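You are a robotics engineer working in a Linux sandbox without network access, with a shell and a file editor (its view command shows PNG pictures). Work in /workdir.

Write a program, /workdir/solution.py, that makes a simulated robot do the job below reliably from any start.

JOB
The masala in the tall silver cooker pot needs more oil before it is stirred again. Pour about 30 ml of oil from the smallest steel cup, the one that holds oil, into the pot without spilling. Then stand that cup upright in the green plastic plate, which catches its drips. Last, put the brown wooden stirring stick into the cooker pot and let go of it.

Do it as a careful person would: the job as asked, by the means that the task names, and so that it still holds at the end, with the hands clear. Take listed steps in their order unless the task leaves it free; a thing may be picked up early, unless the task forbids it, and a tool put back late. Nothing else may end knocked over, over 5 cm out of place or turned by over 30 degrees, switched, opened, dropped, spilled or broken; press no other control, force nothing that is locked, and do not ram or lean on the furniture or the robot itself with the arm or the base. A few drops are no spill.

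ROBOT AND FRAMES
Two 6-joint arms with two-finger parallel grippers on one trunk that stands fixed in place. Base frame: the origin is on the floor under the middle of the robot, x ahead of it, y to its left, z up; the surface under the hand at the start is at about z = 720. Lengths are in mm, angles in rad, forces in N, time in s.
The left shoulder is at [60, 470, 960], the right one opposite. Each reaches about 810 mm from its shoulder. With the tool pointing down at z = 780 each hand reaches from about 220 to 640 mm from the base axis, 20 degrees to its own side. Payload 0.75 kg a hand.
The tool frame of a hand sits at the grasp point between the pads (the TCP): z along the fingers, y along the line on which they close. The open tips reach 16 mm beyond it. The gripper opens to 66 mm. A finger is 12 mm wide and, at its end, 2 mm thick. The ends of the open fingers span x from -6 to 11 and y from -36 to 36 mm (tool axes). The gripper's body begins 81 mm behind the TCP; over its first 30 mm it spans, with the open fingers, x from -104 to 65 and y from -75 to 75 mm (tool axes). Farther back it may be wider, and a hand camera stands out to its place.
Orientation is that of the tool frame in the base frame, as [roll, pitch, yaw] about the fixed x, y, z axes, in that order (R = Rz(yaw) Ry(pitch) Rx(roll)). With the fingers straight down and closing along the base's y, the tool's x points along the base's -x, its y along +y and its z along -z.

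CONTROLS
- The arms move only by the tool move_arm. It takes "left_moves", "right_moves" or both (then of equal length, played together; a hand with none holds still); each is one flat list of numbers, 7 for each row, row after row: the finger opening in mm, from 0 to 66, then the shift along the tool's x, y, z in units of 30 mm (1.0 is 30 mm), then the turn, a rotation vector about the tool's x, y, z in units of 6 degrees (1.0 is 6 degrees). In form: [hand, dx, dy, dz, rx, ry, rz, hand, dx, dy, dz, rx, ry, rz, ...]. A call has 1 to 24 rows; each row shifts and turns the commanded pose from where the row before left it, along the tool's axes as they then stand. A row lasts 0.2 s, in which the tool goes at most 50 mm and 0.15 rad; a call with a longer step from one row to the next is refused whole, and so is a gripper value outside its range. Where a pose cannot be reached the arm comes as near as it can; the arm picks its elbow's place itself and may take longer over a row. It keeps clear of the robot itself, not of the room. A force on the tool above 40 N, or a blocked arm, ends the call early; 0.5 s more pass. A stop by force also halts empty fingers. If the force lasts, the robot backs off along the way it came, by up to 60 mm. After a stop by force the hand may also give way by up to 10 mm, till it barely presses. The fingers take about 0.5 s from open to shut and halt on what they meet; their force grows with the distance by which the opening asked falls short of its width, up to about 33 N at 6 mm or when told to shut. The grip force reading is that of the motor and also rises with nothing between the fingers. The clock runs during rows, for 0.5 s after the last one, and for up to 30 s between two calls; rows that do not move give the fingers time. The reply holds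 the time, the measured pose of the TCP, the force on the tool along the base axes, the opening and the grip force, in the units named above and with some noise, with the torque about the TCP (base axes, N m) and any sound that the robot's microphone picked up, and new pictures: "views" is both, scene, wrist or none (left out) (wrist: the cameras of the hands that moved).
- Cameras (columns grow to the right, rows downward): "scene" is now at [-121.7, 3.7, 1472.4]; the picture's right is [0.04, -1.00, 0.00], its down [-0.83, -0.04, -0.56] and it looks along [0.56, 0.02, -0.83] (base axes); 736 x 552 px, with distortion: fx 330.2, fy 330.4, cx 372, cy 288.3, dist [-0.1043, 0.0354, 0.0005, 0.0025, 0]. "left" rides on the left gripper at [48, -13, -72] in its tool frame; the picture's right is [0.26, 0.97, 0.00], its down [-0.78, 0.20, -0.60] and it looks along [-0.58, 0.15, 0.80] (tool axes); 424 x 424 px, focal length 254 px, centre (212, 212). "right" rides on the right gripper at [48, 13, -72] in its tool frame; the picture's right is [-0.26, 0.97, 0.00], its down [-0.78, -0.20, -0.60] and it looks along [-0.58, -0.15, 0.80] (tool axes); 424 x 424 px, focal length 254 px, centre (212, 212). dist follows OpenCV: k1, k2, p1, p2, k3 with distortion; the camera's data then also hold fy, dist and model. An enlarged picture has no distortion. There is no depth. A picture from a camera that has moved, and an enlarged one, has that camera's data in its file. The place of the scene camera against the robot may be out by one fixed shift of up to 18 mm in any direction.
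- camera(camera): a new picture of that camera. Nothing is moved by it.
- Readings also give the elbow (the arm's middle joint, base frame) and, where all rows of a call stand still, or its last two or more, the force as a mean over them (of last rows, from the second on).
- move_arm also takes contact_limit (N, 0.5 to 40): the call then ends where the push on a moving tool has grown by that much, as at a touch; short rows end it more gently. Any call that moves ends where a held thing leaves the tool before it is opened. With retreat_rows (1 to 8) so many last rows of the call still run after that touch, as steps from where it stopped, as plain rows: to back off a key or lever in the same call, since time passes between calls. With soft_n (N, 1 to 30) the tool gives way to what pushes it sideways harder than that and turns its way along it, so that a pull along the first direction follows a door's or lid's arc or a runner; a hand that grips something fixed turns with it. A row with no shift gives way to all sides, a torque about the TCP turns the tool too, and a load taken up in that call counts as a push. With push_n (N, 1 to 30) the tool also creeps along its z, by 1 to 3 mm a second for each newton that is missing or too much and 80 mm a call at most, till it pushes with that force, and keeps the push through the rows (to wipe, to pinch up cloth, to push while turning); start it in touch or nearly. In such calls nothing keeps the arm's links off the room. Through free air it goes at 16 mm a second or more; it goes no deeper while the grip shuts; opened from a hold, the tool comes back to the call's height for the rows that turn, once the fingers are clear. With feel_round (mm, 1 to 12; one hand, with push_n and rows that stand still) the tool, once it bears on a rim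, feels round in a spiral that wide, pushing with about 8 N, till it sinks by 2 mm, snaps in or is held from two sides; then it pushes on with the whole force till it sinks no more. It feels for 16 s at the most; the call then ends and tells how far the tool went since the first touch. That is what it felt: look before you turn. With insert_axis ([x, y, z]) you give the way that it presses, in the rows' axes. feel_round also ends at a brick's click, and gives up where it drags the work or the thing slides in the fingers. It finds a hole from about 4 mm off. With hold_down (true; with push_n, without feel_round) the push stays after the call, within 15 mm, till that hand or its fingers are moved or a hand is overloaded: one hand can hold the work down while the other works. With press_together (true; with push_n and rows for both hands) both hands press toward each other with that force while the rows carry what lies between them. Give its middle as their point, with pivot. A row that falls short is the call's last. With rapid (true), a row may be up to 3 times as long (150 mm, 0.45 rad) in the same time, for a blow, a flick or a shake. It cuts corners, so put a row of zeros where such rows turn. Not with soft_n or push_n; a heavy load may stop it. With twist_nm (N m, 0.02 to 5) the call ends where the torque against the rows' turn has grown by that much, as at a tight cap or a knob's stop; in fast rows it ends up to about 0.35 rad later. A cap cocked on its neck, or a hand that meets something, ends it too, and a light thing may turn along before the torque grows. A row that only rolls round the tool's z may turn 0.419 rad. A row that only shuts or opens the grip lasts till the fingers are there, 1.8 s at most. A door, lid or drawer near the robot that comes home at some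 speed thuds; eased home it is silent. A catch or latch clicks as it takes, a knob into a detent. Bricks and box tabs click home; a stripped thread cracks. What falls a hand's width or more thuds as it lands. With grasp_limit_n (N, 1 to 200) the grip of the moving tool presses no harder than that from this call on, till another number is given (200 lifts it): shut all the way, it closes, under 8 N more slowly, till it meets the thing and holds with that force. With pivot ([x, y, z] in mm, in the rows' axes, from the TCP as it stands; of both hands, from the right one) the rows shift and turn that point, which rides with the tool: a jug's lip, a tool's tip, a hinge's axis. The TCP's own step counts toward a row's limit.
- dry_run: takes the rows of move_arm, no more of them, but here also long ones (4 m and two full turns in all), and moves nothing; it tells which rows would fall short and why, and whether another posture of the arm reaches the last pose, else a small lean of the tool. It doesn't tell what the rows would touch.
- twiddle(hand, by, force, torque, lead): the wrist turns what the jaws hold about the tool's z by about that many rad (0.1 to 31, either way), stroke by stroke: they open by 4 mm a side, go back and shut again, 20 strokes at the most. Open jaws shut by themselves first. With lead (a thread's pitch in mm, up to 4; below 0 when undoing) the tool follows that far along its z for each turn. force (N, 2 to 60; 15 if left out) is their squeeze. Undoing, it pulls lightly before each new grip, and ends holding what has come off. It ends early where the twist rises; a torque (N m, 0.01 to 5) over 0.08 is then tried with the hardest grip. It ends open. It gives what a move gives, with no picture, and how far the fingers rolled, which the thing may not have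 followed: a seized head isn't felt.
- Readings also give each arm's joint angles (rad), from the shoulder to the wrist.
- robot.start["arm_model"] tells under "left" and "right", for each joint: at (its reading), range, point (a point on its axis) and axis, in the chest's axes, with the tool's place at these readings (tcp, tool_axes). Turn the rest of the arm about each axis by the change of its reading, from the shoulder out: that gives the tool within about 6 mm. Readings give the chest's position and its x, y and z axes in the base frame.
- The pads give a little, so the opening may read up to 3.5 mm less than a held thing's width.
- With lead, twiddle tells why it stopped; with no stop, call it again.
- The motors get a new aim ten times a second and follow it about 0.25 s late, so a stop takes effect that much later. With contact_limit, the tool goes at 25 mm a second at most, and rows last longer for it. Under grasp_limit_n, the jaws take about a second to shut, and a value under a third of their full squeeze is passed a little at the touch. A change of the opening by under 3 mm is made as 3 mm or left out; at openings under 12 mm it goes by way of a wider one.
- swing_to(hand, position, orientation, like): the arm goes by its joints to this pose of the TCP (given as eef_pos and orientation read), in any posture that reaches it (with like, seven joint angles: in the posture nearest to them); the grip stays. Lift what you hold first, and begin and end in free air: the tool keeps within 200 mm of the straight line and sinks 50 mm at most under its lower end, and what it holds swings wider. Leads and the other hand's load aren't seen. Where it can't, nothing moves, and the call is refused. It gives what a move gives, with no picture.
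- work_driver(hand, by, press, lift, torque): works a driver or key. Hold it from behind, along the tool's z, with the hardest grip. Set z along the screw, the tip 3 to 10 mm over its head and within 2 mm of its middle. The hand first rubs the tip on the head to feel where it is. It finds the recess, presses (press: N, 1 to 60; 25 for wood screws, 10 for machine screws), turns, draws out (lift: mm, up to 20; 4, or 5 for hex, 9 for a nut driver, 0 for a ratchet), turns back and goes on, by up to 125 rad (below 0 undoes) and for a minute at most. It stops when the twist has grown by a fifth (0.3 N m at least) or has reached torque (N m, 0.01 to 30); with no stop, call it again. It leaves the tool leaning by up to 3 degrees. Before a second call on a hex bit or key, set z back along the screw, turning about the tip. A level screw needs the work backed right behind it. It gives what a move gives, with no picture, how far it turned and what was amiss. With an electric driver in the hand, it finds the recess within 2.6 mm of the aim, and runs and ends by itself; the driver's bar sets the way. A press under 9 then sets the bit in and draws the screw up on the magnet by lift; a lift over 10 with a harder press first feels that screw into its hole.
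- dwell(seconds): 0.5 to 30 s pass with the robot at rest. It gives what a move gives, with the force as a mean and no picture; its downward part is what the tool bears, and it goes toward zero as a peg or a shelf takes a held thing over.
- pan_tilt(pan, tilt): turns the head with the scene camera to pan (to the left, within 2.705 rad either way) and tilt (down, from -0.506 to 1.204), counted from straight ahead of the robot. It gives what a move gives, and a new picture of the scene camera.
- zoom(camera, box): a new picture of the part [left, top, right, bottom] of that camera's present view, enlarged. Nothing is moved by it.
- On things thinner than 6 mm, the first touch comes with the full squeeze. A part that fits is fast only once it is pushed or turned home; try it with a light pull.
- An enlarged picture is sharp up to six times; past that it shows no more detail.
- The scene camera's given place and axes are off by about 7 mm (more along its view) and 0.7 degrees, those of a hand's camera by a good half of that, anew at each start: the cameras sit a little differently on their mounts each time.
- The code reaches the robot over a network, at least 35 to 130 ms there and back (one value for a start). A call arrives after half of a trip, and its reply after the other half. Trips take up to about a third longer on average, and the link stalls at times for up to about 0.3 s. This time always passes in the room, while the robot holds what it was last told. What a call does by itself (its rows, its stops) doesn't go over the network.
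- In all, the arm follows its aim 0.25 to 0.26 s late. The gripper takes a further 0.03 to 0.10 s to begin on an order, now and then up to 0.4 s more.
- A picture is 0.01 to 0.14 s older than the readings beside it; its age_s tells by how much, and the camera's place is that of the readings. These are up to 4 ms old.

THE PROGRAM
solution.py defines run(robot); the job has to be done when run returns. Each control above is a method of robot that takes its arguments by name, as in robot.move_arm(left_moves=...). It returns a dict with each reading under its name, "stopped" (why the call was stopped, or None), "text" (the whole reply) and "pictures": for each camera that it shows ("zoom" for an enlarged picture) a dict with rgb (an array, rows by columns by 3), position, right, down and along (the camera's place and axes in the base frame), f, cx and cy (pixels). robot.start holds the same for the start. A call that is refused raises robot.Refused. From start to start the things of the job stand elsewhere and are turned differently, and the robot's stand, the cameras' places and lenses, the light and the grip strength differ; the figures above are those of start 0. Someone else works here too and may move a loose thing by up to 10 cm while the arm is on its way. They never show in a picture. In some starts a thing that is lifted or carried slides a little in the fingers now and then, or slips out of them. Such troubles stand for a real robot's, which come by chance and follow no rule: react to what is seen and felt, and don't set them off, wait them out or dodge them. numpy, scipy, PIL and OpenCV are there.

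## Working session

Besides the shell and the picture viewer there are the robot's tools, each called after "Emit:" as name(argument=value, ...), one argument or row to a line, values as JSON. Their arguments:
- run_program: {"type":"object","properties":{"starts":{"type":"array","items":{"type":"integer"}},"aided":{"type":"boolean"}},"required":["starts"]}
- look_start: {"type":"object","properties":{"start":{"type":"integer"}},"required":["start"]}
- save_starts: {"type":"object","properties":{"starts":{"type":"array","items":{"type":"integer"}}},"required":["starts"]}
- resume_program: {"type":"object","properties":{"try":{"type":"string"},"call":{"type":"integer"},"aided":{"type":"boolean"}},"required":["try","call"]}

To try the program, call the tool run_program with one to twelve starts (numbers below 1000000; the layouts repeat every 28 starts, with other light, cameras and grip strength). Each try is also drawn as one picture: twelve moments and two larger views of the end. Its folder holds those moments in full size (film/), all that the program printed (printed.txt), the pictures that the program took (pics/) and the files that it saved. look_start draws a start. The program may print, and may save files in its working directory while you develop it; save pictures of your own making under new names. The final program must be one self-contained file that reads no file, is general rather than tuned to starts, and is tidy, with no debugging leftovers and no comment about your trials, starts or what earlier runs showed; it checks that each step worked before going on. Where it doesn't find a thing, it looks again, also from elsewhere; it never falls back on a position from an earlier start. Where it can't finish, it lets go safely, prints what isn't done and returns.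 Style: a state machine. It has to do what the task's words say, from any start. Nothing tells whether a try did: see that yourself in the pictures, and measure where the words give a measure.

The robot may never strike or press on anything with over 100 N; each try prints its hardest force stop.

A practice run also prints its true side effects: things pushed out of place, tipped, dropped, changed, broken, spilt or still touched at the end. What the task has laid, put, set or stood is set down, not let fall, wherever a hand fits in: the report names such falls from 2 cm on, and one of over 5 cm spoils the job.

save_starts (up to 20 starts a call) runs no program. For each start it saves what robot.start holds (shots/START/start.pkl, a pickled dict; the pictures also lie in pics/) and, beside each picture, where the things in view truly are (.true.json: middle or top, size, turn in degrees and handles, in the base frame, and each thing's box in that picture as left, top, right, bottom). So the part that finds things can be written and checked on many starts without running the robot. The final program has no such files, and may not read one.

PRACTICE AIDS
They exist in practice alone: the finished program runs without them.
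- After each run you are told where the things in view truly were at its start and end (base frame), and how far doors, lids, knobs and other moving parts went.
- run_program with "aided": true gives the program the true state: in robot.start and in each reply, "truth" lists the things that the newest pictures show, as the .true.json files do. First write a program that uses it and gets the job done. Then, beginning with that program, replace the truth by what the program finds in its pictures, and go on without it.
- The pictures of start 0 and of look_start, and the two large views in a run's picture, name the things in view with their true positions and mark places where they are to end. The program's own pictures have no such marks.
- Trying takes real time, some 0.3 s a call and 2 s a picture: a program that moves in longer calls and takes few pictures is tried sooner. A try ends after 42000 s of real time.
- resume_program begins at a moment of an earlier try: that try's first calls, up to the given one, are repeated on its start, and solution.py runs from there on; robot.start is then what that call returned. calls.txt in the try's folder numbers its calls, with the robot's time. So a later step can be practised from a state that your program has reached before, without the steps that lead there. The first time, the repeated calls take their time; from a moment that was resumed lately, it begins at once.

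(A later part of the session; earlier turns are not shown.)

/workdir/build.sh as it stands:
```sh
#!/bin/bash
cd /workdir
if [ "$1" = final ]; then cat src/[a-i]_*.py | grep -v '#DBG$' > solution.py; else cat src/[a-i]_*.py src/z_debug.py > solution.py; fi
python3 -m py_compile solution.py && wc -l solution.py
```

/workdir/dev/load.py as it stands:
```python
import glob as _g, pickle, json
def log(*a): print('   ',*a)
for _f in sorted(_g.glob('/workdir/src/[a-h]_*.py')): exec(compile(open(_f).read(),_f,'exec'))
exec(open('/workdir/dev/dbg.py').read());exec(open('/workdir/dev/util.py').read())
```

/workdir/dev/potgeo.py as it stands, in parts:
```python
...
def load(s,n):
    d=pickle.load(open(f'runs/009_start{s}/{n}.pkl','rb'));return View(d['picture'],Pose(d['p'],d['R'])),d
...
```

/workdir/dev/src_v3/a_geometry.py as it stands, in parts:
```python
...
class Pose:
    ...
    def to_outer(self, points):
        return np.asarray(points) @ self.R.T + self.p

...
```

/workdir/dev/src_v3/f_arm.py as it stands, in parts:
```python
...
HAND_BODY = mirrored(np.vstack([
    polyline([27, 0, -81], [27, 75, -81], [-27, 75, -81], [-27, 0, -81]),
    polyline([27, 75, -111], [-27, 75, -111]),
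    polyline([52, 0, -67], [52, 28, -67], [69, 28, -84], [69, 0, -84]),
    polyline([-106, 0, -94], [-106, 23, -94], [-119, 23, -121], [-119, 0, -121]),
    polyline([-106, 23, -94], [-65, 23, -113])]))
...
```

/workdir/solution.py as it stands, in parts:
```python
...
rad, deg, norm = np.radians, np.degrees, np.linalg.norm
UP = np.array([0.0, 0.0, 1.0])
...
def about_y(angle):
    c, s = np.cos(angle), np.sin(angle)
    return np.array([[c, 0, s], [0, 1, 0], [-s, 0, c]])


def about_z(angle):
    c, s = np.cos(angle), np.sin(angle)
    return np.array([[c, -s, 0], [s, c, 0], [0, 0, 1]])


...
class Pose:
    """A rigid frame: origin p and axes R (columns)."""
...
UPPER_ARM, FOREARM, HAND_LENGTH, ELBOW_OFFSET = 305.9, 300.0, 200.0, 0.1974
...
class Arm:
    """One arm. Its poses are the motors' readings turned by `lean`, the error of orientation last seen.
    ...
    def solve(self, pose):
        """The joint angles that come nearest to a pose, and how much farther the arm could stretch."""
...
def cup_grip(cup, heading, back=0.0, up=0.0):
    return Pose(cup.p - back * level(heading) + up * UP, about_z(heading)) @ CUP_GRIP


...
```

```bash
cd /workdir && sed -n 1,290p src/i_job.py
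```

```text
# ------------------------------------------------------------------ the job

DOSE, SHORTFALL = 30.0, 1.7
HELD_WIDTH = {CUP: (44.0, 60.0), STICK: (7.0, 28.0)}
SQUEEZES = {CUP: (12.0,), STICK: (7.0, 200.0)}
STICK_OPEN = 42.0
MOST_VISITS = 7


class State(Enum):
    SURVEY = auto()
    TAKE_CUP = auto()
    POUR = auto()
    PLACE_CUP = auto()
    CHECK_CUP = auto()
    PUT_BACK = auto()
    LOOK_IN_POT = auto()
    TAKE_STICK = auto()
    SHIFT_STICK = auto()
    PLACE_STICK = auto()
    RECOVER = auto()
    GIVE_UP = auto()
    DONE = auto()


def apart(a, b):
    return norm((a.p - b.p)[:2])


class Job:
    """The state machine: each state is the method of its name, which gives the next state or raises a Setback."""

    def __init__(self, robot):
        self.robot = robot
        self.left, self.right = Arm(robot, "left"), Arm(robot, "right")
        self.scene = Scene(robot)
        self.places = {}            # where the scene camera last saw each thing
        self.held = None            # the thing in a hand
        self.in_hand = None         # its pose in the tool frame
        self.first_hold = None      # that pose when it was taken
        self.taken_at = None        # the hand's pose when it was taken
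        self.empty_cups = []        # places of cups that hold no oil
        self.filled, self.poured = None, 0.0
        self.tilt_error = rad(0.5)  # by how much the cup tips more than the readings say
        self.dosed = self.cup_placed = self.pot_sighted = self.stick_handled = self.stick_placed = False

    def run(self):
        state, visits = State.SURVEY, Counter()
        while state is not State.DONE:
            visits[state] += 1
            if visits[state] > MOST_VISITS * (2 if state in (State.SURVEY, State.RECOVER) else 1):
                state = State.GIVE_UP
            log("=====", state.name, max(self.left.reply["clock"], self.right.reply["clock"]))  #DBG
            try:
                state = getattr(self, state.name.lower())()
            except (Setback, self.robot.Refused) as trouble:
                print(f"{state.name}: {trouble}")
                state = State.DONE if state is State.GIVE_UP else State.RECOVER
        self.report()

    def next_step(self):
        if not self.cup_placed:
            return State.TAKE_CUP if self.held is not CUP else State.PLACE_CUP if self.dosed else State.POUR
        if not self.stick_placed:
            return State.PLACE_STICK if self.held else State.TAKE_STICK if self.pot_sighted else State.LOOK_IN_POT
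        return State.DONE

    def report(self):
        print(f"Poured about {self.poured:.1f} ml of oil into the pot.")
        steps = ((self.poured > 0.85 * DOSE, "the oil is not all poured"),
                 (self.cup_placed, "the cup is not in the plate"), (self.stick_placed, "the stick is not in the pot"))
        missing = [words for done, words in steps if not done]
        print("Not done: " + "; ".join(missing) + "." if missing else "The job is done.")

    # Finding things

    def arm_for(self, kind):
        return self.left if kind is STICK else self.right

    def locate(self, kind, hidden=0.2):
        """Where a thing is now: near its last place, else anywhere in the scene, else as a free hand sees it."""
        def possible(pose):
            in_reach = pose.p[0] > 150 and apart(pose, Pose(arm.shoulder)) < 780
            return in_reach and not (kind is CUP and any(apart(pose, cup) < CUP.radius for cup in self.empty_cups))

        arm = self.arm_for(kind)
        pose = kind in self.places and self.scene.find_near(kind, self.places[kind], hidden=hidden)
        pose = pose or self.scene.find(kind, possible)
        pose = pose or self.sweep(kind, self.left if self.held is CUP else self.right if self.held else arm)
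        log("locate", kind.name, pose.p, tru(self, kind))  #DBG
        self.places[kind] = pose
        return pose

    def sweep(self, kind, arm):
        """Search the counter with a hand camera."""
        arm.rise()
        for azimuth in (58, 30, 0):
            target = arm.shoulder * [1, 1, 0] + 460 * level(arm.sign * rad(azimuth)) + TABLE * UP
            arm.travel(arm.viewpoint(target, 440))
            pose = find_in(arm.look(), kind, target, 240, SCALES, hidden=0.3)
            if pose:
                break
        arm.park()
        if not pose:
            raise Setback(f"the {kind.name} is not to be seen")
        return pose

    def surroundings(self):
        return [(kind, self.places[kind].shifted(self.right.offset)) for kind in (POT, PLATE)]

    # Holding things

    def holding(self):
        least, most = HELD_WIDTH[self.held]
        return least < self.arm_for(self.held).opening < most

    def check_hold(self):
        if not self.holding():
            raise Setback(f"the {self.held.name} is not between the fingers")

    def close_on(self, kind, in_hand):
        arm = self.arm_for(kind)
        self.held, self.in_hand, self.first_hold, self.taken_at = kind, in_hand, in_hand, arm.pose
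        for squeeze in SQUEEZES[kind]:
            arm.grip(0, rows=8, squeeze=squeeze)
        log("closed", arm.opening)  #DBG
        self.check_hold()

    def let_go(self, opening):
        arm, self.held = self.arm_for(self.held), None
        arm.grip(opening, rows=5)

    def hand_for(self, pose):
        """The hand's pose that puts the held thing at a pose."""
        return pose @ self.in_hand.inverse()

    # General states

    def survey(self):
        for arm in (self.left, self.right):
            if not self.held or arm is not self.arm_for(self.held):
                arm.park()
        self.scene.overview()
        for kind in (POT,) if self.cup_placed else (POT, PLATE):
            self.locate(kind)
        return self.next_step()

    def recover(self):
        """Draw the hands back from the work, keeping what is still held."""
        if self.held and not self.holding():
            self.let_go(FULL_OPEN if self.held is CUP else STICK_OPEN)
        if self.held is CUP:
            stood = self.taken_at @ self.first_hold
            self.carry(Pose([*stood.p[:2], CARRY_HEIGHT], stood.R))
            if not self.cup_sits_well():
                return State.PUT_BACK
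        elif self.held is STICK:
            self.left.rise()
            self.carry_stick(self.left.raised(self.taken_at, CLEAR_HEIGHT))
        for arm in (self.left, self.right):
            if arm.pose.p[2] < CLEAR_HEIGHT - 50:
                arm.back_out(70)
        return State.SURVEY

    def put_back(self):
        """Set what is held down where it was taken, so that it can be taken anew."""
        arm = self.arm_for(self.held)
        if self.holding():
            if apart(arm.pose, self.taken_at) > 30:
                arm.rise()
                arm.move(arm.raised(self.taken_at, CLEAR_HEIGHT), step=20)
            arm.settle(self.taken_at.shifted(45 * UP), 6.0, step=15)
            arm.touch_down(self.taken_at, 80)
        self.let_go(FULL_OPEN)
        arm.back_out(70)
        return State.SURVEY

    def give_up(self):
        if self.held:
            self.put_back()
        self.left.park()
        self.right.park()
        return State.DONE

    # The cup

    def take_cup(self):
        arm = self.right
        cup = self.locate(CUP).shifted(self.right.offset)
        arm.grip(FULL_OPEN, rows=1)
        for _ in range(3):
            heading = plan_cup_heading(arm, cup, self.surroundings())
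            above = cup_grip(cup, heading, *CUP_APPROACH[0])
            arm.travel(arm.raised(above, CLEAR_HEIGHT))
            arm.move(above)
            expected, view = cup, arm.look()
            cup = find_in(view, CUP, expected.p, 130, SCALES, hidden=0.3)
            if not cup:
                raise Setback("the cup is not under the hand")
            cup = self.see_standing_cup(view, cup)
            if apart(cup, expected) < 45:
                break
            self.locate(CUP, hidden=0.4)
        if not holds_oil(view, cup):
            self.empty_cups.append(self.places.pop(CUP))
            raise Setback("this cup holds no oil")
        if apart(cup, self.places[CUP]) < 45:
            self.right.offset = (cup.p - self.places[CUP].p) * [1, 1, 0]
        for stage in CUP_APPROACH[1:]:
            for _ in range(3):
                arm.settle(cup_grip(cup, heading, *stage), (4.0, 2.0, 4.0), about_z(heading), step=15)
                expected, cup = cup, self.see_standing_cup(arm.look(), cup)
                if apart(cup, expected) > 20:
                    raise Setback("the cup has moved")
                miss = abs((arm.pose.p - cup_grip(cup, heading, *stage).p) @ about_z(heading))
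                log("stage", stage, "miss", miss, "lean", deg(turn_vector(arm.lean)), arm.reply["right_force"])  #DBG
                if stage[1] > 60 or np.all(miss < [5.5, 3.0, 5.5]):
                    break
            else:
                if np.any(miss > [8.0, 5.0, 8.0]):
                    raise Setback("the hand does not line up with the cup")
        self.close_on(CUP, arm.pose.inverse() @ Pose(cup.p, about_z(heading)))
        self.see_held_cup()
        arm.move(arm.pose.shifted(30 * UP), step=8)
        self.see_held_cup()
        arm.move(arm.raised(arm.pose, CARRY_HEIGHT + CUP_GRIP.p[2]), step=18)
        return self.next_step() if self.cup_sits_well() else State.PUT_BACK

    def see_standing_cup(self, view, guess):
        cup, shares = max((CUP.fit(view, guess, reaches) for reaches in ((22, 12, 6, 2.5), (8, 4, 2.5))),
                          key=lambda result: result[1].sum())
        log("standing cup", cup.p, shares, tru(self, CUP))  #DBG
        if shares[:2].mean() < 0.3 or angle_between(cup.axis, UP) > rad(14):
            raise Setback("the cup is not seen standing where it was")
        return self.right.set_upright(cup) if shares.min() > 0.35 else Pose(cup.p)

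    def see_held_cup(self):
        """Check the hold, and follow the cup if it has slid in the fingers.

        Gives the picture and the cup in it, or None if the cup is not made out.
        """
        self.check_hold()
        view = self.right.look()
        cup, shares = CUP.fit(view, self.right.pose @ self.in_hand, reaches=(10, 5, 2.5))
        if shares[:2].mean() < 0.55:
            guesses = [self.right.pose.shifted(-sunk * UP) @ Pose([0, 0, 0], about_y(rad(swung))) @ self.in_hand
                       for sunk, swung in product((0, 7, 14), (-12, 0, 12))]
            cup, shares = max([(cup, shares)] + [CUP.fit(view, guess, (24, 12, 6, 2.5)) for guess in guesses],
                              key=lambda result: result[1].sum())
        in_hand = self.right.pose.inverse() @ cup
        shift, angle = self.in_hand.gap(in_hand)
        log("held cup", shares, "moved", shift, deg(angle), "open", self.right.opening, (CUP_GRIP @ in_hand).p, deg(turn_vector((CUP_GRIP @ in_hand).R)))  #DBG
        if shares[:2].mean() < 0.3:
            return None
        if shift > 1.5 or angle > rad(1.2):
            self.in_hand = in_hand
        return view, cup

    def cup_sits_well(self):
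        """Whether the cup is seen in the hand, neither sunk far nor swung nor risen toward the camera."""
        if not self.see_held_cup():
            return False
        slid = CUP_GRIP @ self.in_hand
        return -22 < slid.p[2] < 11 and angle_between(slid.axis, UP) < rad(15)

    def gauge(self, level_hand=False):
        """Millilitres in the upright cup, or None if too little is left to be read."""
        self.right.wait(2.0)
        sight = self.see_held_cup()
        if not sight:
            raise Setback("the cup is not seen in the hand")
        volume, vertical, share = read_oil(*sight)
        log("gauge", volume, share, deg(angle_between(vertical, UP)), tru(self, CUP), (self.right.pose @ self.in_hand).p)  #DBG
        if share < 0.5:
            return None
        if level_hand:
            self.right.set_vertical(vertical)
        return volume

    def carry(self, goal):
        """Bring the cup upright to a pose, high enough to pass the pot."""
        arm = self.right
        cup = arm.pose @ self.in_hand
        stations = [self.hand_for(Pose(cup.p, shortest_turn(cup.axis, UP) @ cup.R)), self.hand_for(goal)]
        if apart(cup, goal) > 25:
            stations[1:1] = [arm.raised(pose, pose.p[2] + max(CARRY_HEIGHT - at.p[2], 0))
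                             for pose, at in zip(stations, (cup, goal))]
        arm.move(*stations, step=20, swing=0.06)
        self.see_held_cup()
```

```bash
cd /workdir && sed -n 291,540p src/i_job.py; cat src/z_debug.py | head -20; cat dev/ed.py
```

```text
    def bring_over(self, kind, plan):
        """Bring the cup over a thing, by the scene camera's sight of both; plan gives (cup's pose, details)."""
        place = self.locate(kind, hidden=0.45).shifted(self.right.offset)
        for _ in range(4):
            goal, details = plan(place)
            self.carry(goal)
            self.right.settle(self.hand_for(goal), within=6.0, step=15)
            cup = self.right.pose @ self.in_hand
            seen = self.scene.find_near(CUP, Pose(cup.p - self.right.offset), span=40, hidden=0.5)
            if seen:
                self.right.offset = (cup.p - seen.p) * [1, 1, 0]
            aimed_at, place = place, self.locate(kind, hidden=0.6).shifted(self.right.offset)
            log("over", kind.name, "offset", self.right.offset, bool(seen), apart(place, aimed_at))  #DBG
            if apart(place, aimed_at) < 10:
                return place, details
        raise Setback(f"the cup does not come to rest over the {kind.name}")

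    def pour(self):
        """Tip the cup in passes, gauging the oil between them: the first falls short, and tells the true tilt."""
        def plan(pot):
            tipping = plan_tipping(self.right, pot, rad(85))
            return tipping.cup(0), tipping

        _, tipping = self.bring_over(POT, plan)
        left = self.gauge(level_hand=True)
        if left is None:
            raise Setback("no oil is seen in the cup")
        self.filled = self.filled or left
        self.poured = self.filled - left
        for attempt in range(7):
            if self.poured > DOSE - SHORTFALL or left < 1:
                self.dosed = True
                return self.next_step()
            if attempt and self.pot_has_moved():
                _, tipping = self.bring_over(POT, plan)
            wanted = DOSE - self.poured
            if attempt == 0 and wanted > 12:
                wanted = min(wanted - 8, max(left - 12, wanted / 2))
            tilt = tilt_keeping(left - wanted) if left > wanted + 1 else rad(95)
            reached = self.tip(tipping, tilt - self.tilt_error)
            before, left = left, self.gauge()
            if left is None:
                left = min(oil_kept(min(reached + self.tilt_error, rad(89))), before)
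            elif left < before - 1:
                self.tilt_error = tilt_keeping(left) - reached
            else:
                self.tilt_error = min(self.tilt_error, tilt_keeping(before) - reached) - rad(1)
            self.poured = self.filled - left
            log("PASS", attempt, "tilt", deg(tilt), "reached", deg(reached), "error", deg(self.tilt_error), "left", left, "poured", self.poured)  #DBG
        raise Setback("the oil does not run")

    def pot_has_moved(self):
        before = self.places[POT]
        return apart(self.locate(POT, hidden=0.6), before) > 10

    def tip(self, tipping, tilt):
        """Tip the cup, let the oil run, and right it; gives the tilt that was read."""
        def sweep(start, end, swing):
            self.right.move(*[self.hand_for(tipping.cup(t)) for t in np.linspace(start, end, 9)[1:]], swing=swing)

        near = max(tilt - rad(16), tilt / 2)
        sweep(0, near, 0.08)
        self.see_held_cup()
        sweep(near, tilt, 0.035)
        self.right.wait(5.0)
        self.see_held_cup()
        reached = angle_between((self.right.pose @ self.in_hand).axis, UP)
        log("tipped", tru(self, CUP), (self.right.pose @ self.in_hand).p)  #DBG
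        sweep(tilt, 0, 0.08)
        self.right.settle(self.hand_for(tipping.cup(0)), within=6.0, step=15)
        return reached

    def place_cup(self):
        def plan(plate):
            heading = plan_cup_heading(arm, plate.shifted(PLATE_FLOOR * UP), self.surroundings())
            return Pose(plate.p + height * UP, about_z(heading)), heading

        arm = self.right
        for height in (75, 35):
            plate, heading = self.bring_over(PLATE, plan)
            self.gauge(level_hand=True)
        standing = self.hand_for(Pose(plate.p + PLATE_FLOOR * UP, about_z(heading)))
        arm.settle(standing.shifted(22 * UP), (3.0, 3.0, 8.0), step=12)
        arm.touch_down(standing, 55)
        self.check_hold()
        cup = arm.pose @ self.in_hand
        log("set down", cup.p, deg(angle_between(cup.axis, UP)), tru(self, CUP))  #DBG
        if cup.p[2] > TABLE + PLATE.height + 5:
            raise Setback("the cup rests on something above the plate's floor")
        self.let_go(FULL_OPEN)
        arm.back_out(70)
        self.places[CUP] = Pose([*(cup.p - self.right.offset)[:2], TABLE])
        return State.CHECK_CUP

    def check_cup(self):
        self.right.park()
        self.cup_placed = apart(self.locate(CUP), self.locate(PLATE)) < PLATE.bore - 20
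        return self.next_step()

    # The stick

    def look_in_pot(self):
        """Sight the pot with the camera of the empty left hand, and see whether the stick has got into it."""
        arm, expected = self.left, self.locate(POT, hidden=0.5)
        arm.grip(FULL_OPEN, rows=1)
        arm.rise()
        arm.travel(arm.viewpoint(expected.p + (POT.height - 20) * UP, 310), step=30)
        view = arm.look()
        pot = find_in(view, POT, expected.p, 60, SCALES, hidden=0.4)
        if not pot:
            raise Setback("the pot is not under the hand")
        pot = arm.set_upright(POT.fit(view, pot, reaches=(10, 5, 2.5))[0])
        log("pot", pot.p, "lean", deg(turn_vector(arm.lean)), tru(self, POT))  #DBG
        view.pose, arm.offset = arm.pose @ arm.mount, pot.p - expected.p
        keep("pot%06.1f" % arm.reply["clock"], view, pot=pot.p)  #DBG
        self.stick_placed = STICK.is_in_pot(view, pot) and self.stick_handled
        arm.park()
        self.pot_sighted = not self.pot_has_moved()
        return self.next_step()

    def take_stick(self):
        arm, pot, stick = self.left, self.locate(POT), self.locate(STICK)
        if apart(Pose(self.scene.wide.at_height(stick.p, TABLE + POT.height)), pot) < POT.bore:
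            self.pot_sighted = False
            raise Setback("the stick is seen through the pot's mouth")
        grip = plan_stick_grip(arm, stick, pot)
        if grip is None:
            return State.SHIFT_STICK
        self.grasp_stick(stick, grip)
        arm.move(arm.pose.shifted(35 * UP), step=8)
        arm.back_out(80)
        arm.rise()
        return self.next_step()

    def shift_stick(self):
        """Take the stick where there is room for the hand, and lay it farther from the pot."""
        arm, stick = self.left, self.places[STICK]
        grips = stick_grips(arm, stick, self.places[POT], (-70, -85, -55, 85))
        self.grasp_stick(stick, best_of(grips, "shift the stick"))
        aside = self.taken_at.shifted([0, 90, 0])
        for pose in (self.taken_at, aside):
            arm.settle(pose.shifted(22 * UP), 6.0, step=12)
        arm.touch_down(aside, 50)
        self.let_go(STICK_OPEN)
        arm.back_out(80)
        return State.SURVEY

    def grasp_stick(self, expected, grip):
        arm = self.left
        arm.grip(FULL_OPEN, rows=1)
        arm.travel(arm.viewpoint(expected.p, 340))
        stick = find_in(arm.look(), STICK, expected.p, 60, SCALES[::2], hidden=0.3)
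        if not stick or stick.gap(expected)[1] > rad(22):
            raise Setback("the stick is not where it was")
        arm.asked = STICK_OPEN
        pose = stick_grip(stick, *grip)
        arm.travel(arm.raised(pose.shifted(-STICK_APPROACH[0] * pose.axis), CLEAR_HEIGHT - 20))
        for distance in STICK_APPROACH:
            arm.settle(pose.shifted(-distance * pose.axis), 5.0, step=20)
            stick = self.see_lying_stick(stick, grip[0])
            pose = stick_grip(stick, *grip)
        arm.settle(pose.shifted(12 * UP), (3.0, 3.0, 8.0), stick.R, step=10)
        arm.touch_down(pose, 45)
        stick = self.see_lying_stick(stick, grip[0])
        miss = (stick_grip(stick, *grip).p - arm.pose.p) @ stick.R
        log("touched; miss", miss, arm.pose.p, "grip", grip[0], deg(grip[1]), deg(grip[2]), grip[3])  #DBG
        if np.any(abs(miss) > [14, 11, 7]):
            raise Setback("the fingers are not round the stick's handle")
        self.stick_handled, self.pot_sighted = True, False
        self.close_on(STICK, stick_grip(stick, *grip).inverse() @ stick @ Pose([miss[0], 0, 0]))
        if not self.see_held_stick():
            self.let_go(STICK_OPEN)
            raise Setback("the stick is not seen between the fingers")
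        self.first_hold = swung(self.first_hold, self.swing())

    def see_lying_stick(self, guess, along):
        """The stick's flat pose, fitted so that it is right at the place where it is to be taken."""
        view = self.left.look()
        guesses = [guess @ Pose([lengthwise, aside, 0]) for lengthwise, aside in product((0, -14, 14), (0, -14, 14))]
        stick, share = max((STICK.fit(view, pose, STICK.LOOSE, (24, 12, 6, 2.5), along) for pose in guesses),
                           key=lambda fit: fit[1])
        place, R = stick.to_outer([along, 0, 0]), about_z(azimuth_of(stick.R[:, 0]))
        log("lying stick", place, deg(azimuth_of(stick.R[:, 0])), "pitch", deg(np.arcsin(stick.R[2, 0])), share, tru(self, STICK))  #DBG
        keep("lying%06.1f" % self.left.reply["clock"], view, sp=stick.p, sR=stick.R, hp=self.left.pose.p, hR=self.left.pose.R, opening=self.left.opening)  #DBG
        if share < 0.35 or norm(place - guess.to_outer([along, 0, 0])) > 40 or abs(place[2] - STICK.lying) > 28:
            raise Setback("the stick is not seen lying where it was")
        return Pose(place - along * R[:, 0], R)

    def see_held_stick(self):
        """Check the hold, and follow the stick if it has slid or swung in the fingers; gives whether it is seen."""
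        self.check_hold()
        view = View(self.left.look().picture, self.left.mount)
        stick, share = STICK.find_in_hand(view, self.first_hold)
        keep("held%06.1f" % self.left.reply["clock"], view, sp=stick.p, sR=stick.R, hp=self.left.pose.p, hR=self.left.pose.R, opening=self.left.opening)  #DBG
        if share > 0.55:
            self.in_hand = stick
        log("held stick", share, stick.to_inner(FINGERTIPS), "swing", deg(self.swing()), "world", (self.left.pose @ stick).p, deg(np.arcsin((self.left.pose @ stick).R[2, 0])), self.left.opening, tru(self, STICK))  #DBG
        return share > 0.55

    def swing(self):
        """How far the held stick's blade has swung down since it was taken."""
        return -turn_vector(self.first_hold.R.T @ self.in_hand.R)[1]

    def carry_stick(self, hand):
        self.see_held_stick()
        self.left.travel(hand, step=25, load=self.in_hand.to_outer(STICK.outline))
        self.see_held_stick()

    def place_stick(self):
        def at_rest():
            return swung(self.in_hand, -max(self.swing(), 0))

        arm = self.left
        pot = self.locate(POT, hidden=0.5).shifted(arm.offset)
        self.see_held_stick()
        *entry, rest = plan_entry(arm, pot, self.in_hand, at_rest())
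        self.carry_stick(self.hand_for(entry[0]))
        arm.settle(self.hand_for(entry[0]), 5.0, step=15)
        if self.pot_has_moved():
            raise Setback("the pot has moved")
        rim, shares = POT.fit(arm.look(), pot, reaches=(20, 10, 5, 2.5), lean=rad(0.3), slack=1.0)
        trusted = shares[2] > 0.08 and apart(rim, pot) < 22 and angle_between(rim.axis, UP) < rad(2.5)
        correction = 0.7 * (rim.p - pot.p) * [1, 1, 0] * trusted
        log("entry", pot.p, rim.p, deg(angle_between(rim.axis, UP)), shares, correction)  #DBG
        for pose in entry[1:]:
            self.see_held_stick()
            arm.settle(self.hand_for(pose.shifted(correction)), (4.0, 4.0, 6.0), step=15, swing=0.06)
        self.see_held_stick()
        for height in (16, 0):
            hand = rest.shifted(correction + height * UP) @ at_rest().inverse()
            arm.settle(hand, (5.0, 5.0, 4.0), step=10, swing=0.06)
        self.see_held_stick()  #DBG
        log("release", tru(self, STICK), tru(self, POT), arm.reply["left_force"])  #DBG
        self.check_hold()
        self.let_go(STICK_OPEN)
        arm.move(arm.pose.shifted(-40 * arm.pose.axis + 80 * UP), step=15)
        return self.next_step()


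def run(robot):
    Job(robot).run()


import pickle
np.set_printoptions(precision=1, suppress=True, linewidth=220)
def log(*a):
    print(*[("%.2f" % x) if isinstance(x, float) else (np.array2string(x, precision=2) if isinstance(x, np.ndarray) and abs(x).max() <= 1 else x) for x in a])
def keep(name, view, **extra):
    pickle.dump(dict(picture=view.picture, p=view.pose.p, R=view.pose.R, **extra), open(name + '.pkl', 'wb'))
def tru(job, kind):
    r = max((job.left.reply, job.right.reply), key=lambda r: r["clock"])
    for t in r.get("truth") or []:
        if kind.name.split()[0] in t["name"] and kind.name.split()[1] in t["name"]:
            return "TRUE %s yaw %s tilt %s z %s" % (t["centre"], t["yaw"], t["tilt"], t["foot_top_z"])
    return ""

_TRACK = {}
_LOG = []
def _track(robot):
    class Spy:
        Refused = robot.Refused
def sub(path, old, new, count=1):
    s=open(path).read()
    assert s.count(old)>=1, (path, old[:60])
    open(path,'w').write(s.replace(old,new,count))
def cut(path, start, end, new):
    s=open(path).read();a=s.index(start);b=s.index(end,a+1) if end else len(s)
    open(path,'w').write(s[:a]+new+s[b:])
```

Emit:
resume_program(
  try="017_start54",
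  call=106,
)

```text
start 54: the program ran to its end; ended at 135 s after 10 calls; force stops 0; side effects: none; picture: runs/020_start54/film.png
truly, at the start (base frame, mm): small oil cup middle [492.0, -327.0, 751.0], turned 26.0 degrees; pressure cooker pot middle [322.0, -31.0, 788.0], turned 177.0 degrees; green plastic plate middle [303.0, -368.0, 729.0], turned 18.0 degrees; wooden stirring stick middle [433.0, 279.0, 724.0], turned -77.0 degrees; blue jar lid middle [648.0, -39.0, 838.0], turned -90.0 degrees; eggshell half middle [579.0, 9.0, 732.0], turned -150.0 degrees
truly, at the end (base frame, mm): small oil cup middle [297.0, -367.0, 755.0], turned 34.0 degrees; pressure cooker pot middle [322.0, -31.0, 788.0], turned 177.0 degrees; green plastic plate middle [303.0, -368.0, 729.0], turned 18.0 degrees; wooden stirring stick middle [433.0, 279.0, 724.0], turned -77.0 degrees; black iron pot middle [658.0, -365.0, 764.0], turned -90.0 degrees; aluminium cover plate middle [658.0, -365.0, 801.0], turned -90.0 degrees; soya chunk middle [619.0, -182.0, 728.0], turned -171.0 degrees; soya chunk middle [639.0, -204.0, 728.0], turned 108.0 degrees; open soya chunk packet middle [635.0, -196.0, 734.0]; soya chunk middle [657.0, -202.0, 729.0], turned 11.0 degrees; soya chunk middle [671.0, -185.0, 728.0], turned -47.0 degrees; soya chunk middle [688.0, -195.0, 730.0], turned -77.0 degrees; steel mixing bowl middle [630.0, -670.0, 751.0], turned -90.0 degrees
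right hand would fall short: row 1, 2, 3, 4, 5, 6, 7 (row 1: the arm would meet the robot's body; short by 13.0 mm and 0.017 rad; no clear posture reaches the last pose from here; it does with the tool turned by [0.122, 0.157, 0.157] rad about the base axes)
```

```bash
cd /workdir && ls runs/020_start54 && for f in runs/020_start54/dry_*.txt; do echo "== $f"; cut -c1-700 $f; echo; done
```

```text
calls.txt
dry_12_24.txt
dry_12_50.txt
dry_28_24.txt
dry_28_50.txt
dry_44_24.txt
dry_44_50.txt
dry_60_24.txt
dry_60_50.txt
film
film.png
printed.txt
solution.py
== runs/020_start54/dry_12_24.txt
right hand would fall short: row 11, 12, 13, 14, 15, 16, 17, 18, 19, 20, 21, 22, 23 (row 11: the arm would meet the robot's body; short by 8.0 mm and 0.0 rad; no clear posture reaches the last pose from here)

== runs/020_start54/dry_12_50.txt
right hand would fall short: row 5, 6, 7, 8, 9, 10, 11, 12, 13, 14, 15, 16, 17, 18, 19, 20, 21, 22, 23 (row 5: the arm would meet the robot's body; short by 4.0 mm and 0.0 rad; no clear posture reaches the last pose from here)

== runs/020_start54/dry_28_24.txt
right hand would fall short: row 14, 15, 16, 17, 18, 19, 20, 21, 22, 23 (row 14: the arm would meet the robot's body; short by 8.0 mm and 0.0 rad; no clear posture reaches the last pose from here)

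== runs/020_start54/dry_28_50.txt
right hand would fall short: row 8, 9, 10, 11, 12, 13, 14, 15, 16, 17, 18, 19, 20, 21, 22, 23 (row 8: the arm would meet the robot's body; short by 10.0 mm and 0.0 rad; no clear posture reaches the last pose from here)

== runs/020_start54/dry_44_24.txt
right hand would fall short: row 16, 17, 18, 19, 20, 21, 22, 23 (row 16: the arm would meet the robot's body; short by 6.0 mm and 0.0 rad; no clear posture reaches the last pose from here)

== runs/020_start54/dry_44_50.txt
right hand would fall short: row 11, 12, 13, 14, 15, 16, 17, 18, 19, 20, 21, 22, 23 (row 11: the arm would meet the robot's body; short by 9.0 mm and 0.0 rad; no clear posture reaches the last pose from here)

== runs/020_start54/dry_60_24.txt
right hand would fall short: row 18, 19, 20, 21, 22, 23 (row 18: the arm would meet the robot's body; short by 7.0 mm and 0.0 rad; no clear posture reaches the last pose from here)

== runs/020_start54/dry_60_50.txt
right hand would fall short: row 13, 14, 15, 16, 17, 18, 19, 20, 21, 22, 23 (row 13: the arm would meet the robot's body; short by 6.0 mm and 0.0 rad; no clear posture reaches the last pose from here)
```

```bash
cd /workdir && ./build.sh >/dev/null && cat > dev/keep1.py <<'E'
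import sys; sys.path.insert(0,'/workdir')
from solution import *
arm = Arm.__new__(Arm); arm.side, arm.sign, arm.lean = "right", 1, np.eye(3); arm.shoulder=np.array([60.,-470,960])
for off,az,d in ((12,24,288),(12,50,344),(28,24,258),(28,50,320),(44,24,236),(44,50,289),(60,24,217),(60,50,266)):
    R=about_z(rad(az)); p=cup_grip(Pose(arm.shoulder*[1,1,0]+R@[d,0,723]),rad(az+off))
    w=p.p-200*p.axis
    j,_=arm.solve(p)
    el=arm.shoulder + UPPER_ARM * about_z(j[0]) @ about_y(j[1] + ELBOW_OFFSET) @ UP
    print(off,az,'tcp',p.p,'wrist',w,'rel',w-arm.shoulder,'r',norm((w-arm.shoulder)[:2]).round(1),'j',np.round(j,2).tolist(),'elbow',el)
E
python3 dev/keep1.py; cat start0/pics/000_scene.json | head -30; python3 -c "
import pickle;s=pickle.load(open('shots/1001/start.pkl','rb'));print(s['arm_model']['right'])"
```

```text
12 24 tcp [ 316.6 -357.6  749. ] wrist [ 212.6 -433.1  902.2] rel [152.6  36.9 -57.8] r 157.0 j [0.24, 0.47, 2.78, 2.79, 0.8, -0.06] elbow [ 243.8 -425.6 1200.5]
12 50 tcp [ 277.4 -213.5  749. ] wrist [ 217.  -327.1  902.2] rel [157.  142.9 -57.8] r 212.3 j [0.74, 0.46, 2.6, 2.76, 0.62, 0.05] elbow [ 199.1 -343.4 1201.2]
28 24 tcp [ 290.8 -371.4  749. ] wrist [ 211.6 -472.7  902.2] rel [151.6  -2.7 -57.8] r 151.6 j [-0.02, 0.47, 2.8, 2.32, 0.78, -0.15] elbow [ 250.  -473.3 1199.7]
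28 50 tcp [ 264.  -232.7  749. ] wrist [ 237.3 -358.4  902.2] rel [177.3 111.6 -57.8] r 209.5 j [0.56, 0.46, 2.61, 2.27, 0.65, 0.09] elbow [ 219.  -370.  1201.4]
44 24 tcp [ 272.6 -381.4  749. ] wrist [ 224.4 -500.6  902.2] rel [164.4 -30.6 -57.8] r 167.3 j [-0.18, 0.46, 2.75, 1.85, 0.71, -0.1] elbow [ 244.6 -504.4 1201.5]
44 50 tcp [ 246.3 -256.6  749. ] wrist [ 255.3 -384.8  902.2] rel [195.3  85.2 -57.8] r 213.1 j [0.41, 0.47, 2.59, 1.82, 0.67, 0.13] elbow [ 232.5 -394.8 1201.2]
60 24 tcp [ 257.4 -389.7  749. ] wrist [ 244.  -517.5  902.2] rel [184.  -47.5 -57.8] r 190.0 j [-0.25, 0.46, 2.67, 1.41, 0.7, 0.02] elbow [ 240.9 -516.8 1202.2]
60 50 tcp [ 233.7 -273.7  749. ] wrist [ 277.7 -394.6  902.2] rel [217.7  75.4 -57.8] r 230.4 j [0.33, 0.47, 2.53, 1.4, 0.71, 0.21] elbow [ 239.8 -407.7 1199.5]
{"position": [-121.7, 3.7, 1472.4], "right": [0.0429, -0.9991, 0.0], "down": [-0.8302, -0.0356, -0.5563], "along": [0.5558, 0.0239, -0.831], "f": 330.2, "cx": 372.0, "cy": 288.3, "fy": 330.4, "dist": [-0.1043, 0.0354, 0.0005, 0.0025, 0], "model": "radial", "age_s": 0.026}{'at': [1.05819, 0.3077, 0.0, 1.15768, 0.0007, 1.68791, 1.0547], 'range': [[-3.05433, 3.05433], [-1.81514, 1.22173], [0.0, 0.0], [0.03491, 3.10669], [-3.05433, 3.05433], [-1.8326, 2.19911], [-3.05433, 3.05433]], 'point': [[60.0, -470.0, -48.1], [60.0, -470.0, 0.0], [60.0, -470.0, 0.0], [132.4, -341.4, 267.9], [230.0, -168.0, 288.9], [278.7, -81.4, 299.4], [278.1, -82.4, 194.7]], 'axis': [[0.0, 0.0, 1.0], [-0.8715, 0.4905, 0.0], [0.0, 0.0, 0.0], [-0.8715, 0.4905, 0.0], [0.4877, 0.8666, 0.1052], [-0.8715, 0.4904, 0.0008], [-0.0064, -0.0098, -0.9999]], 'slides': [False, False, False, False, False, False, False], 'tcp': [277.5, -83.3, 99.7], 'tool_axes': [[-1.0, -0.0028, 0.0056], [-0.0028, 0.9999, -0.0098], [-0.0056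, -0.0098, -0.9999]]}
```

View /workdir/runs/017_start54/film.png

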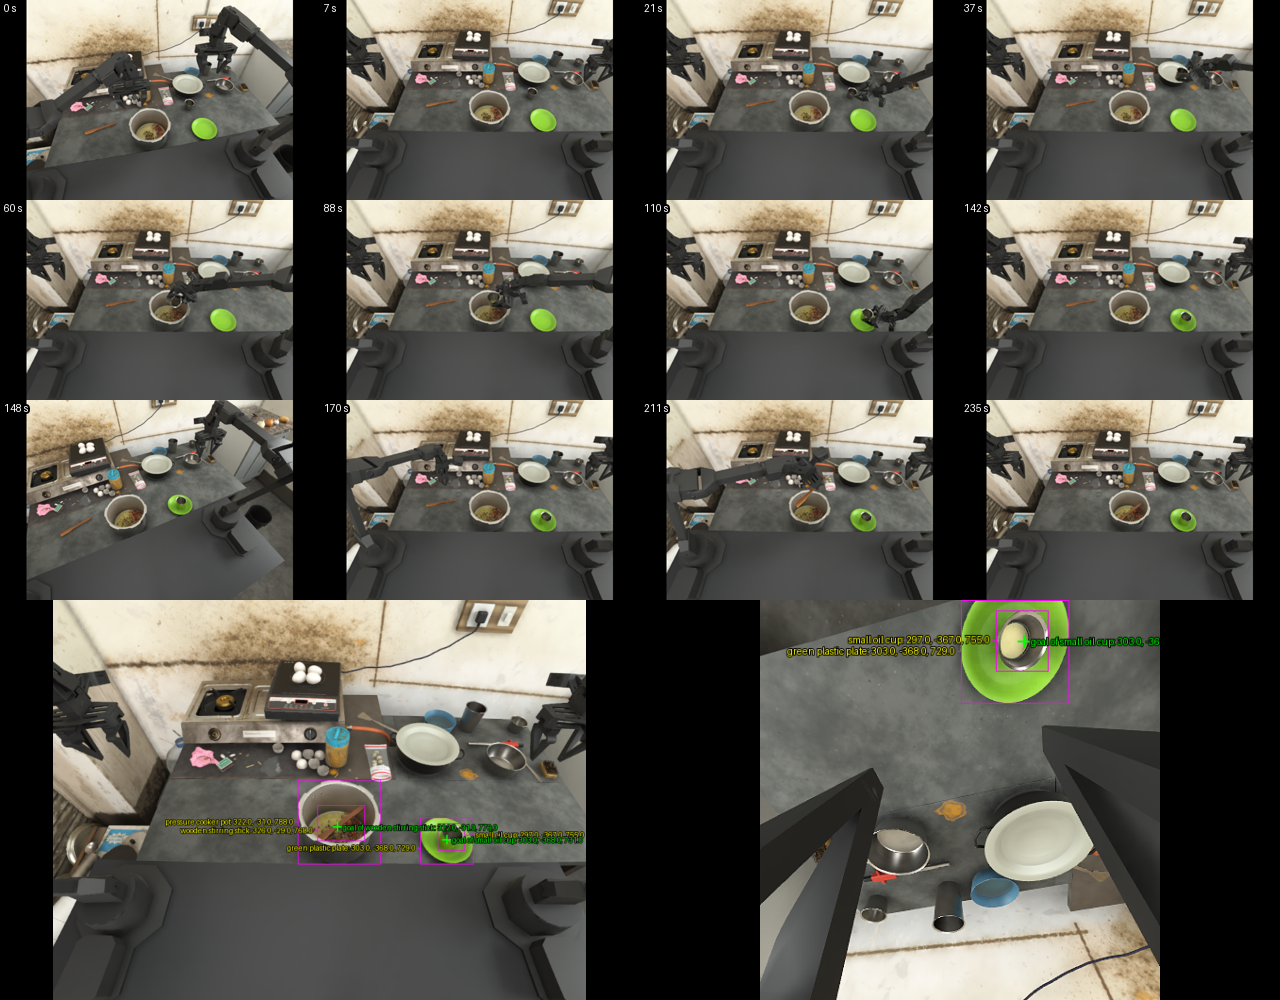

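```bash
cd /workdir && cat >> dev/keep1.py <<'E'
print()
for off,az,d in ((12,24,288),(12,50,344),(28,24,258),(28,50,320),(44,24,236),(44,50,289),(60,24,217),(60,50,266)):
    R=about_z(rad(az)); p=cup_grip(Pose(arm.shoulder*[1,1,0]+R@[d,0,723]),rad(az+off))
    b=p.to_outer(HAND_BODY); k=b[:,0].argmin()
    print(off,az,'min x body',b[k],HAND_BODY[k], 'low cam', p.to_outer([-119,0,-121]), p.to_outer([-119,23,-121]), p.to_outer([-119,-23,-121]))
E
python3 dev/keep1.py | tail -8; ls dev; sed -n 1,40p dev/plan1.py
```

```text
12 24 min x body [ 166.4 -438.3  765.2] [-119.  -23. -121.] low cam [ 180.  -456.9  765.2] [ 193.5 -475.5  765.2] [ 166.4 -438.3  765.2]
12 50 min x body [ 167.9 -259.6  816.7] [ -27.  -75. -111.] low cam [ 198.1 -362.7  765.2] [ 218.4 -373.5  765.2] [ 177.7 -351.9  765.2]
28 24 min x body [ 168.6 -490.3  765.2] [-119.  -23. -121.] low cam [ 186.8 -504.5  765.2] [ 204.9 -518.7  765.2] [ 168.6 -490.3  765.2]
28 50 min x body [ 171.5 -307.1  816.7] [ -27.  -75. -111.] low cam [ 228.9 -397.9  765.2] [ 251.4 -402.7  765.2] [ 206.4 -393.2  765.2]
44 24 min x body [ 168.6 -438.7  816.7] [ -27.  -75. -111.] low cam [ 209.3 -538.1  765.2] [ 230.6 -546.7  765.2] [ 188.  -529.4  765.2]
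44 50 min x body [ 173.7 -293.1  828.4] [ 27. -75. -81.] low cam [ 258.1 -425.1  765.2] [ 281.1 -423.5  765.2] [ 235.2 -426.7  765.2]
60 24 min x body [ 173.2 -473.4  816.7] [ -27.  -75. -111.] low cam [ 239.7 -557.7  765.2] [ 262.6 -560.1  765.2] [ 216.9 -555.3  765.2]
60 50 min x body [ 174.  -328.9  828.4] [ 27. -75. -81.] low cam [ 291.5 -432.5  765.2] [ 313.1 -424.6  765.2] [ 269.9 -440.4  765.2]
a.png
b.png
brief.sh
cupgeo.py
cupgeo2.py
cupslip.sh
dbg.py
det1.py
det2.py
det3.py
det4.py
e1.py
e2.py
e3.py
e4.py
ed.py
fc.pkl
final_v1.py
fing.py
fingcal.py
fric.py
held1.py
keep1.py
lib.py
list.py
load.py
m0.png
m12.png
m24.png
mont.py
p1_base.py
p2_oil.py
plan1.py
plan2.py
potgeo.py
pp.sh
rec1.pkl
rec1.py
rec2.py
ring1.py
ring2.py
showfit.py
side.py
src_v1
src_v2
src_v3
tmp.png
track.py
util.py
v0.png
v1.png
v2.png
wide1.py
wide1.txt
wide2.py
exec(open('dev/load.py').read())
import time
def log(*a): print(' '.join(f'{x:.2f}' if isinstance(x,float) else '' for x in a).strip(),end=' ')
def mk(side):
    a=Arm.__new__(Arm);a.sign=1 if side=='right' else -1;a.shoulder=np.array([60.,-470*a.sign,960]);a.lean=np.eye(3);return a
L,R=mk('left'),mk('right')
q=np.array([.3,.2,1.5,.7,.6,-1.]);print(L.solve(L.pose_at(q)))
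for s in range(28):
    d=dict(truth=json.load(open(f'shots/{s}/pics/000_scene.true.json'))['things'])
    P=lambda n:Pose([*truth(d,n)['centre'][:2],720])
    pot,cup,plate=P('cooker'),P('oil cup'),P('green');t=truth(d,'stirring');st=Pose([*t['centre'][:2],724.5],about_z(rad(t['yaw'])))
    print(s,end=' ');t0=time.time()
    def T(f):
        try: return f()
        except Setback as e: print('FAIL',end=' ')
    h=T(lambda:plan_cup_heading(R,cup,[(POT,pot),(PLATE,plate)]));print('cup',h and round(deg(h-R.radial(cup.p))),end=' | ')
    h=T(lambda:plan_cup_heading(R,plate.shifted(3*UP),[(POT,pot),(PLATE,plate)]));print('plate',h and round(deg(h-R.radial(plate.p))),end=' | ')
    tp=T(lambda:plan_tipping(R,pot,rad(85)));print('tip',tp and (round(deg(tp.lip)),round(deg(tp.heading-R.radial(pot.p))),round(tp.spot[2]),round(norm((tp.spot-pot.p)[:2]))),end=' | ')
    g=T(lambda:plan_stick_grip(L,st,pot))
    if g:
        print('grip',g[0],round(deg(g[1])),round(deg(g[2])),g[3],deg(L.solve(stick_grip(st,*g))[0][3:]).round(),end=' ')
        e=T(lambda:plan_entry(L,pot,stick_grip(st,*g).inverse()@st));print(e and (e[0][0][0],round((deg(e[1]-L.radial(pot.p))+90)%180-90)),end=' ')
    print('%.1fs'%(time.time()-t0))
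```

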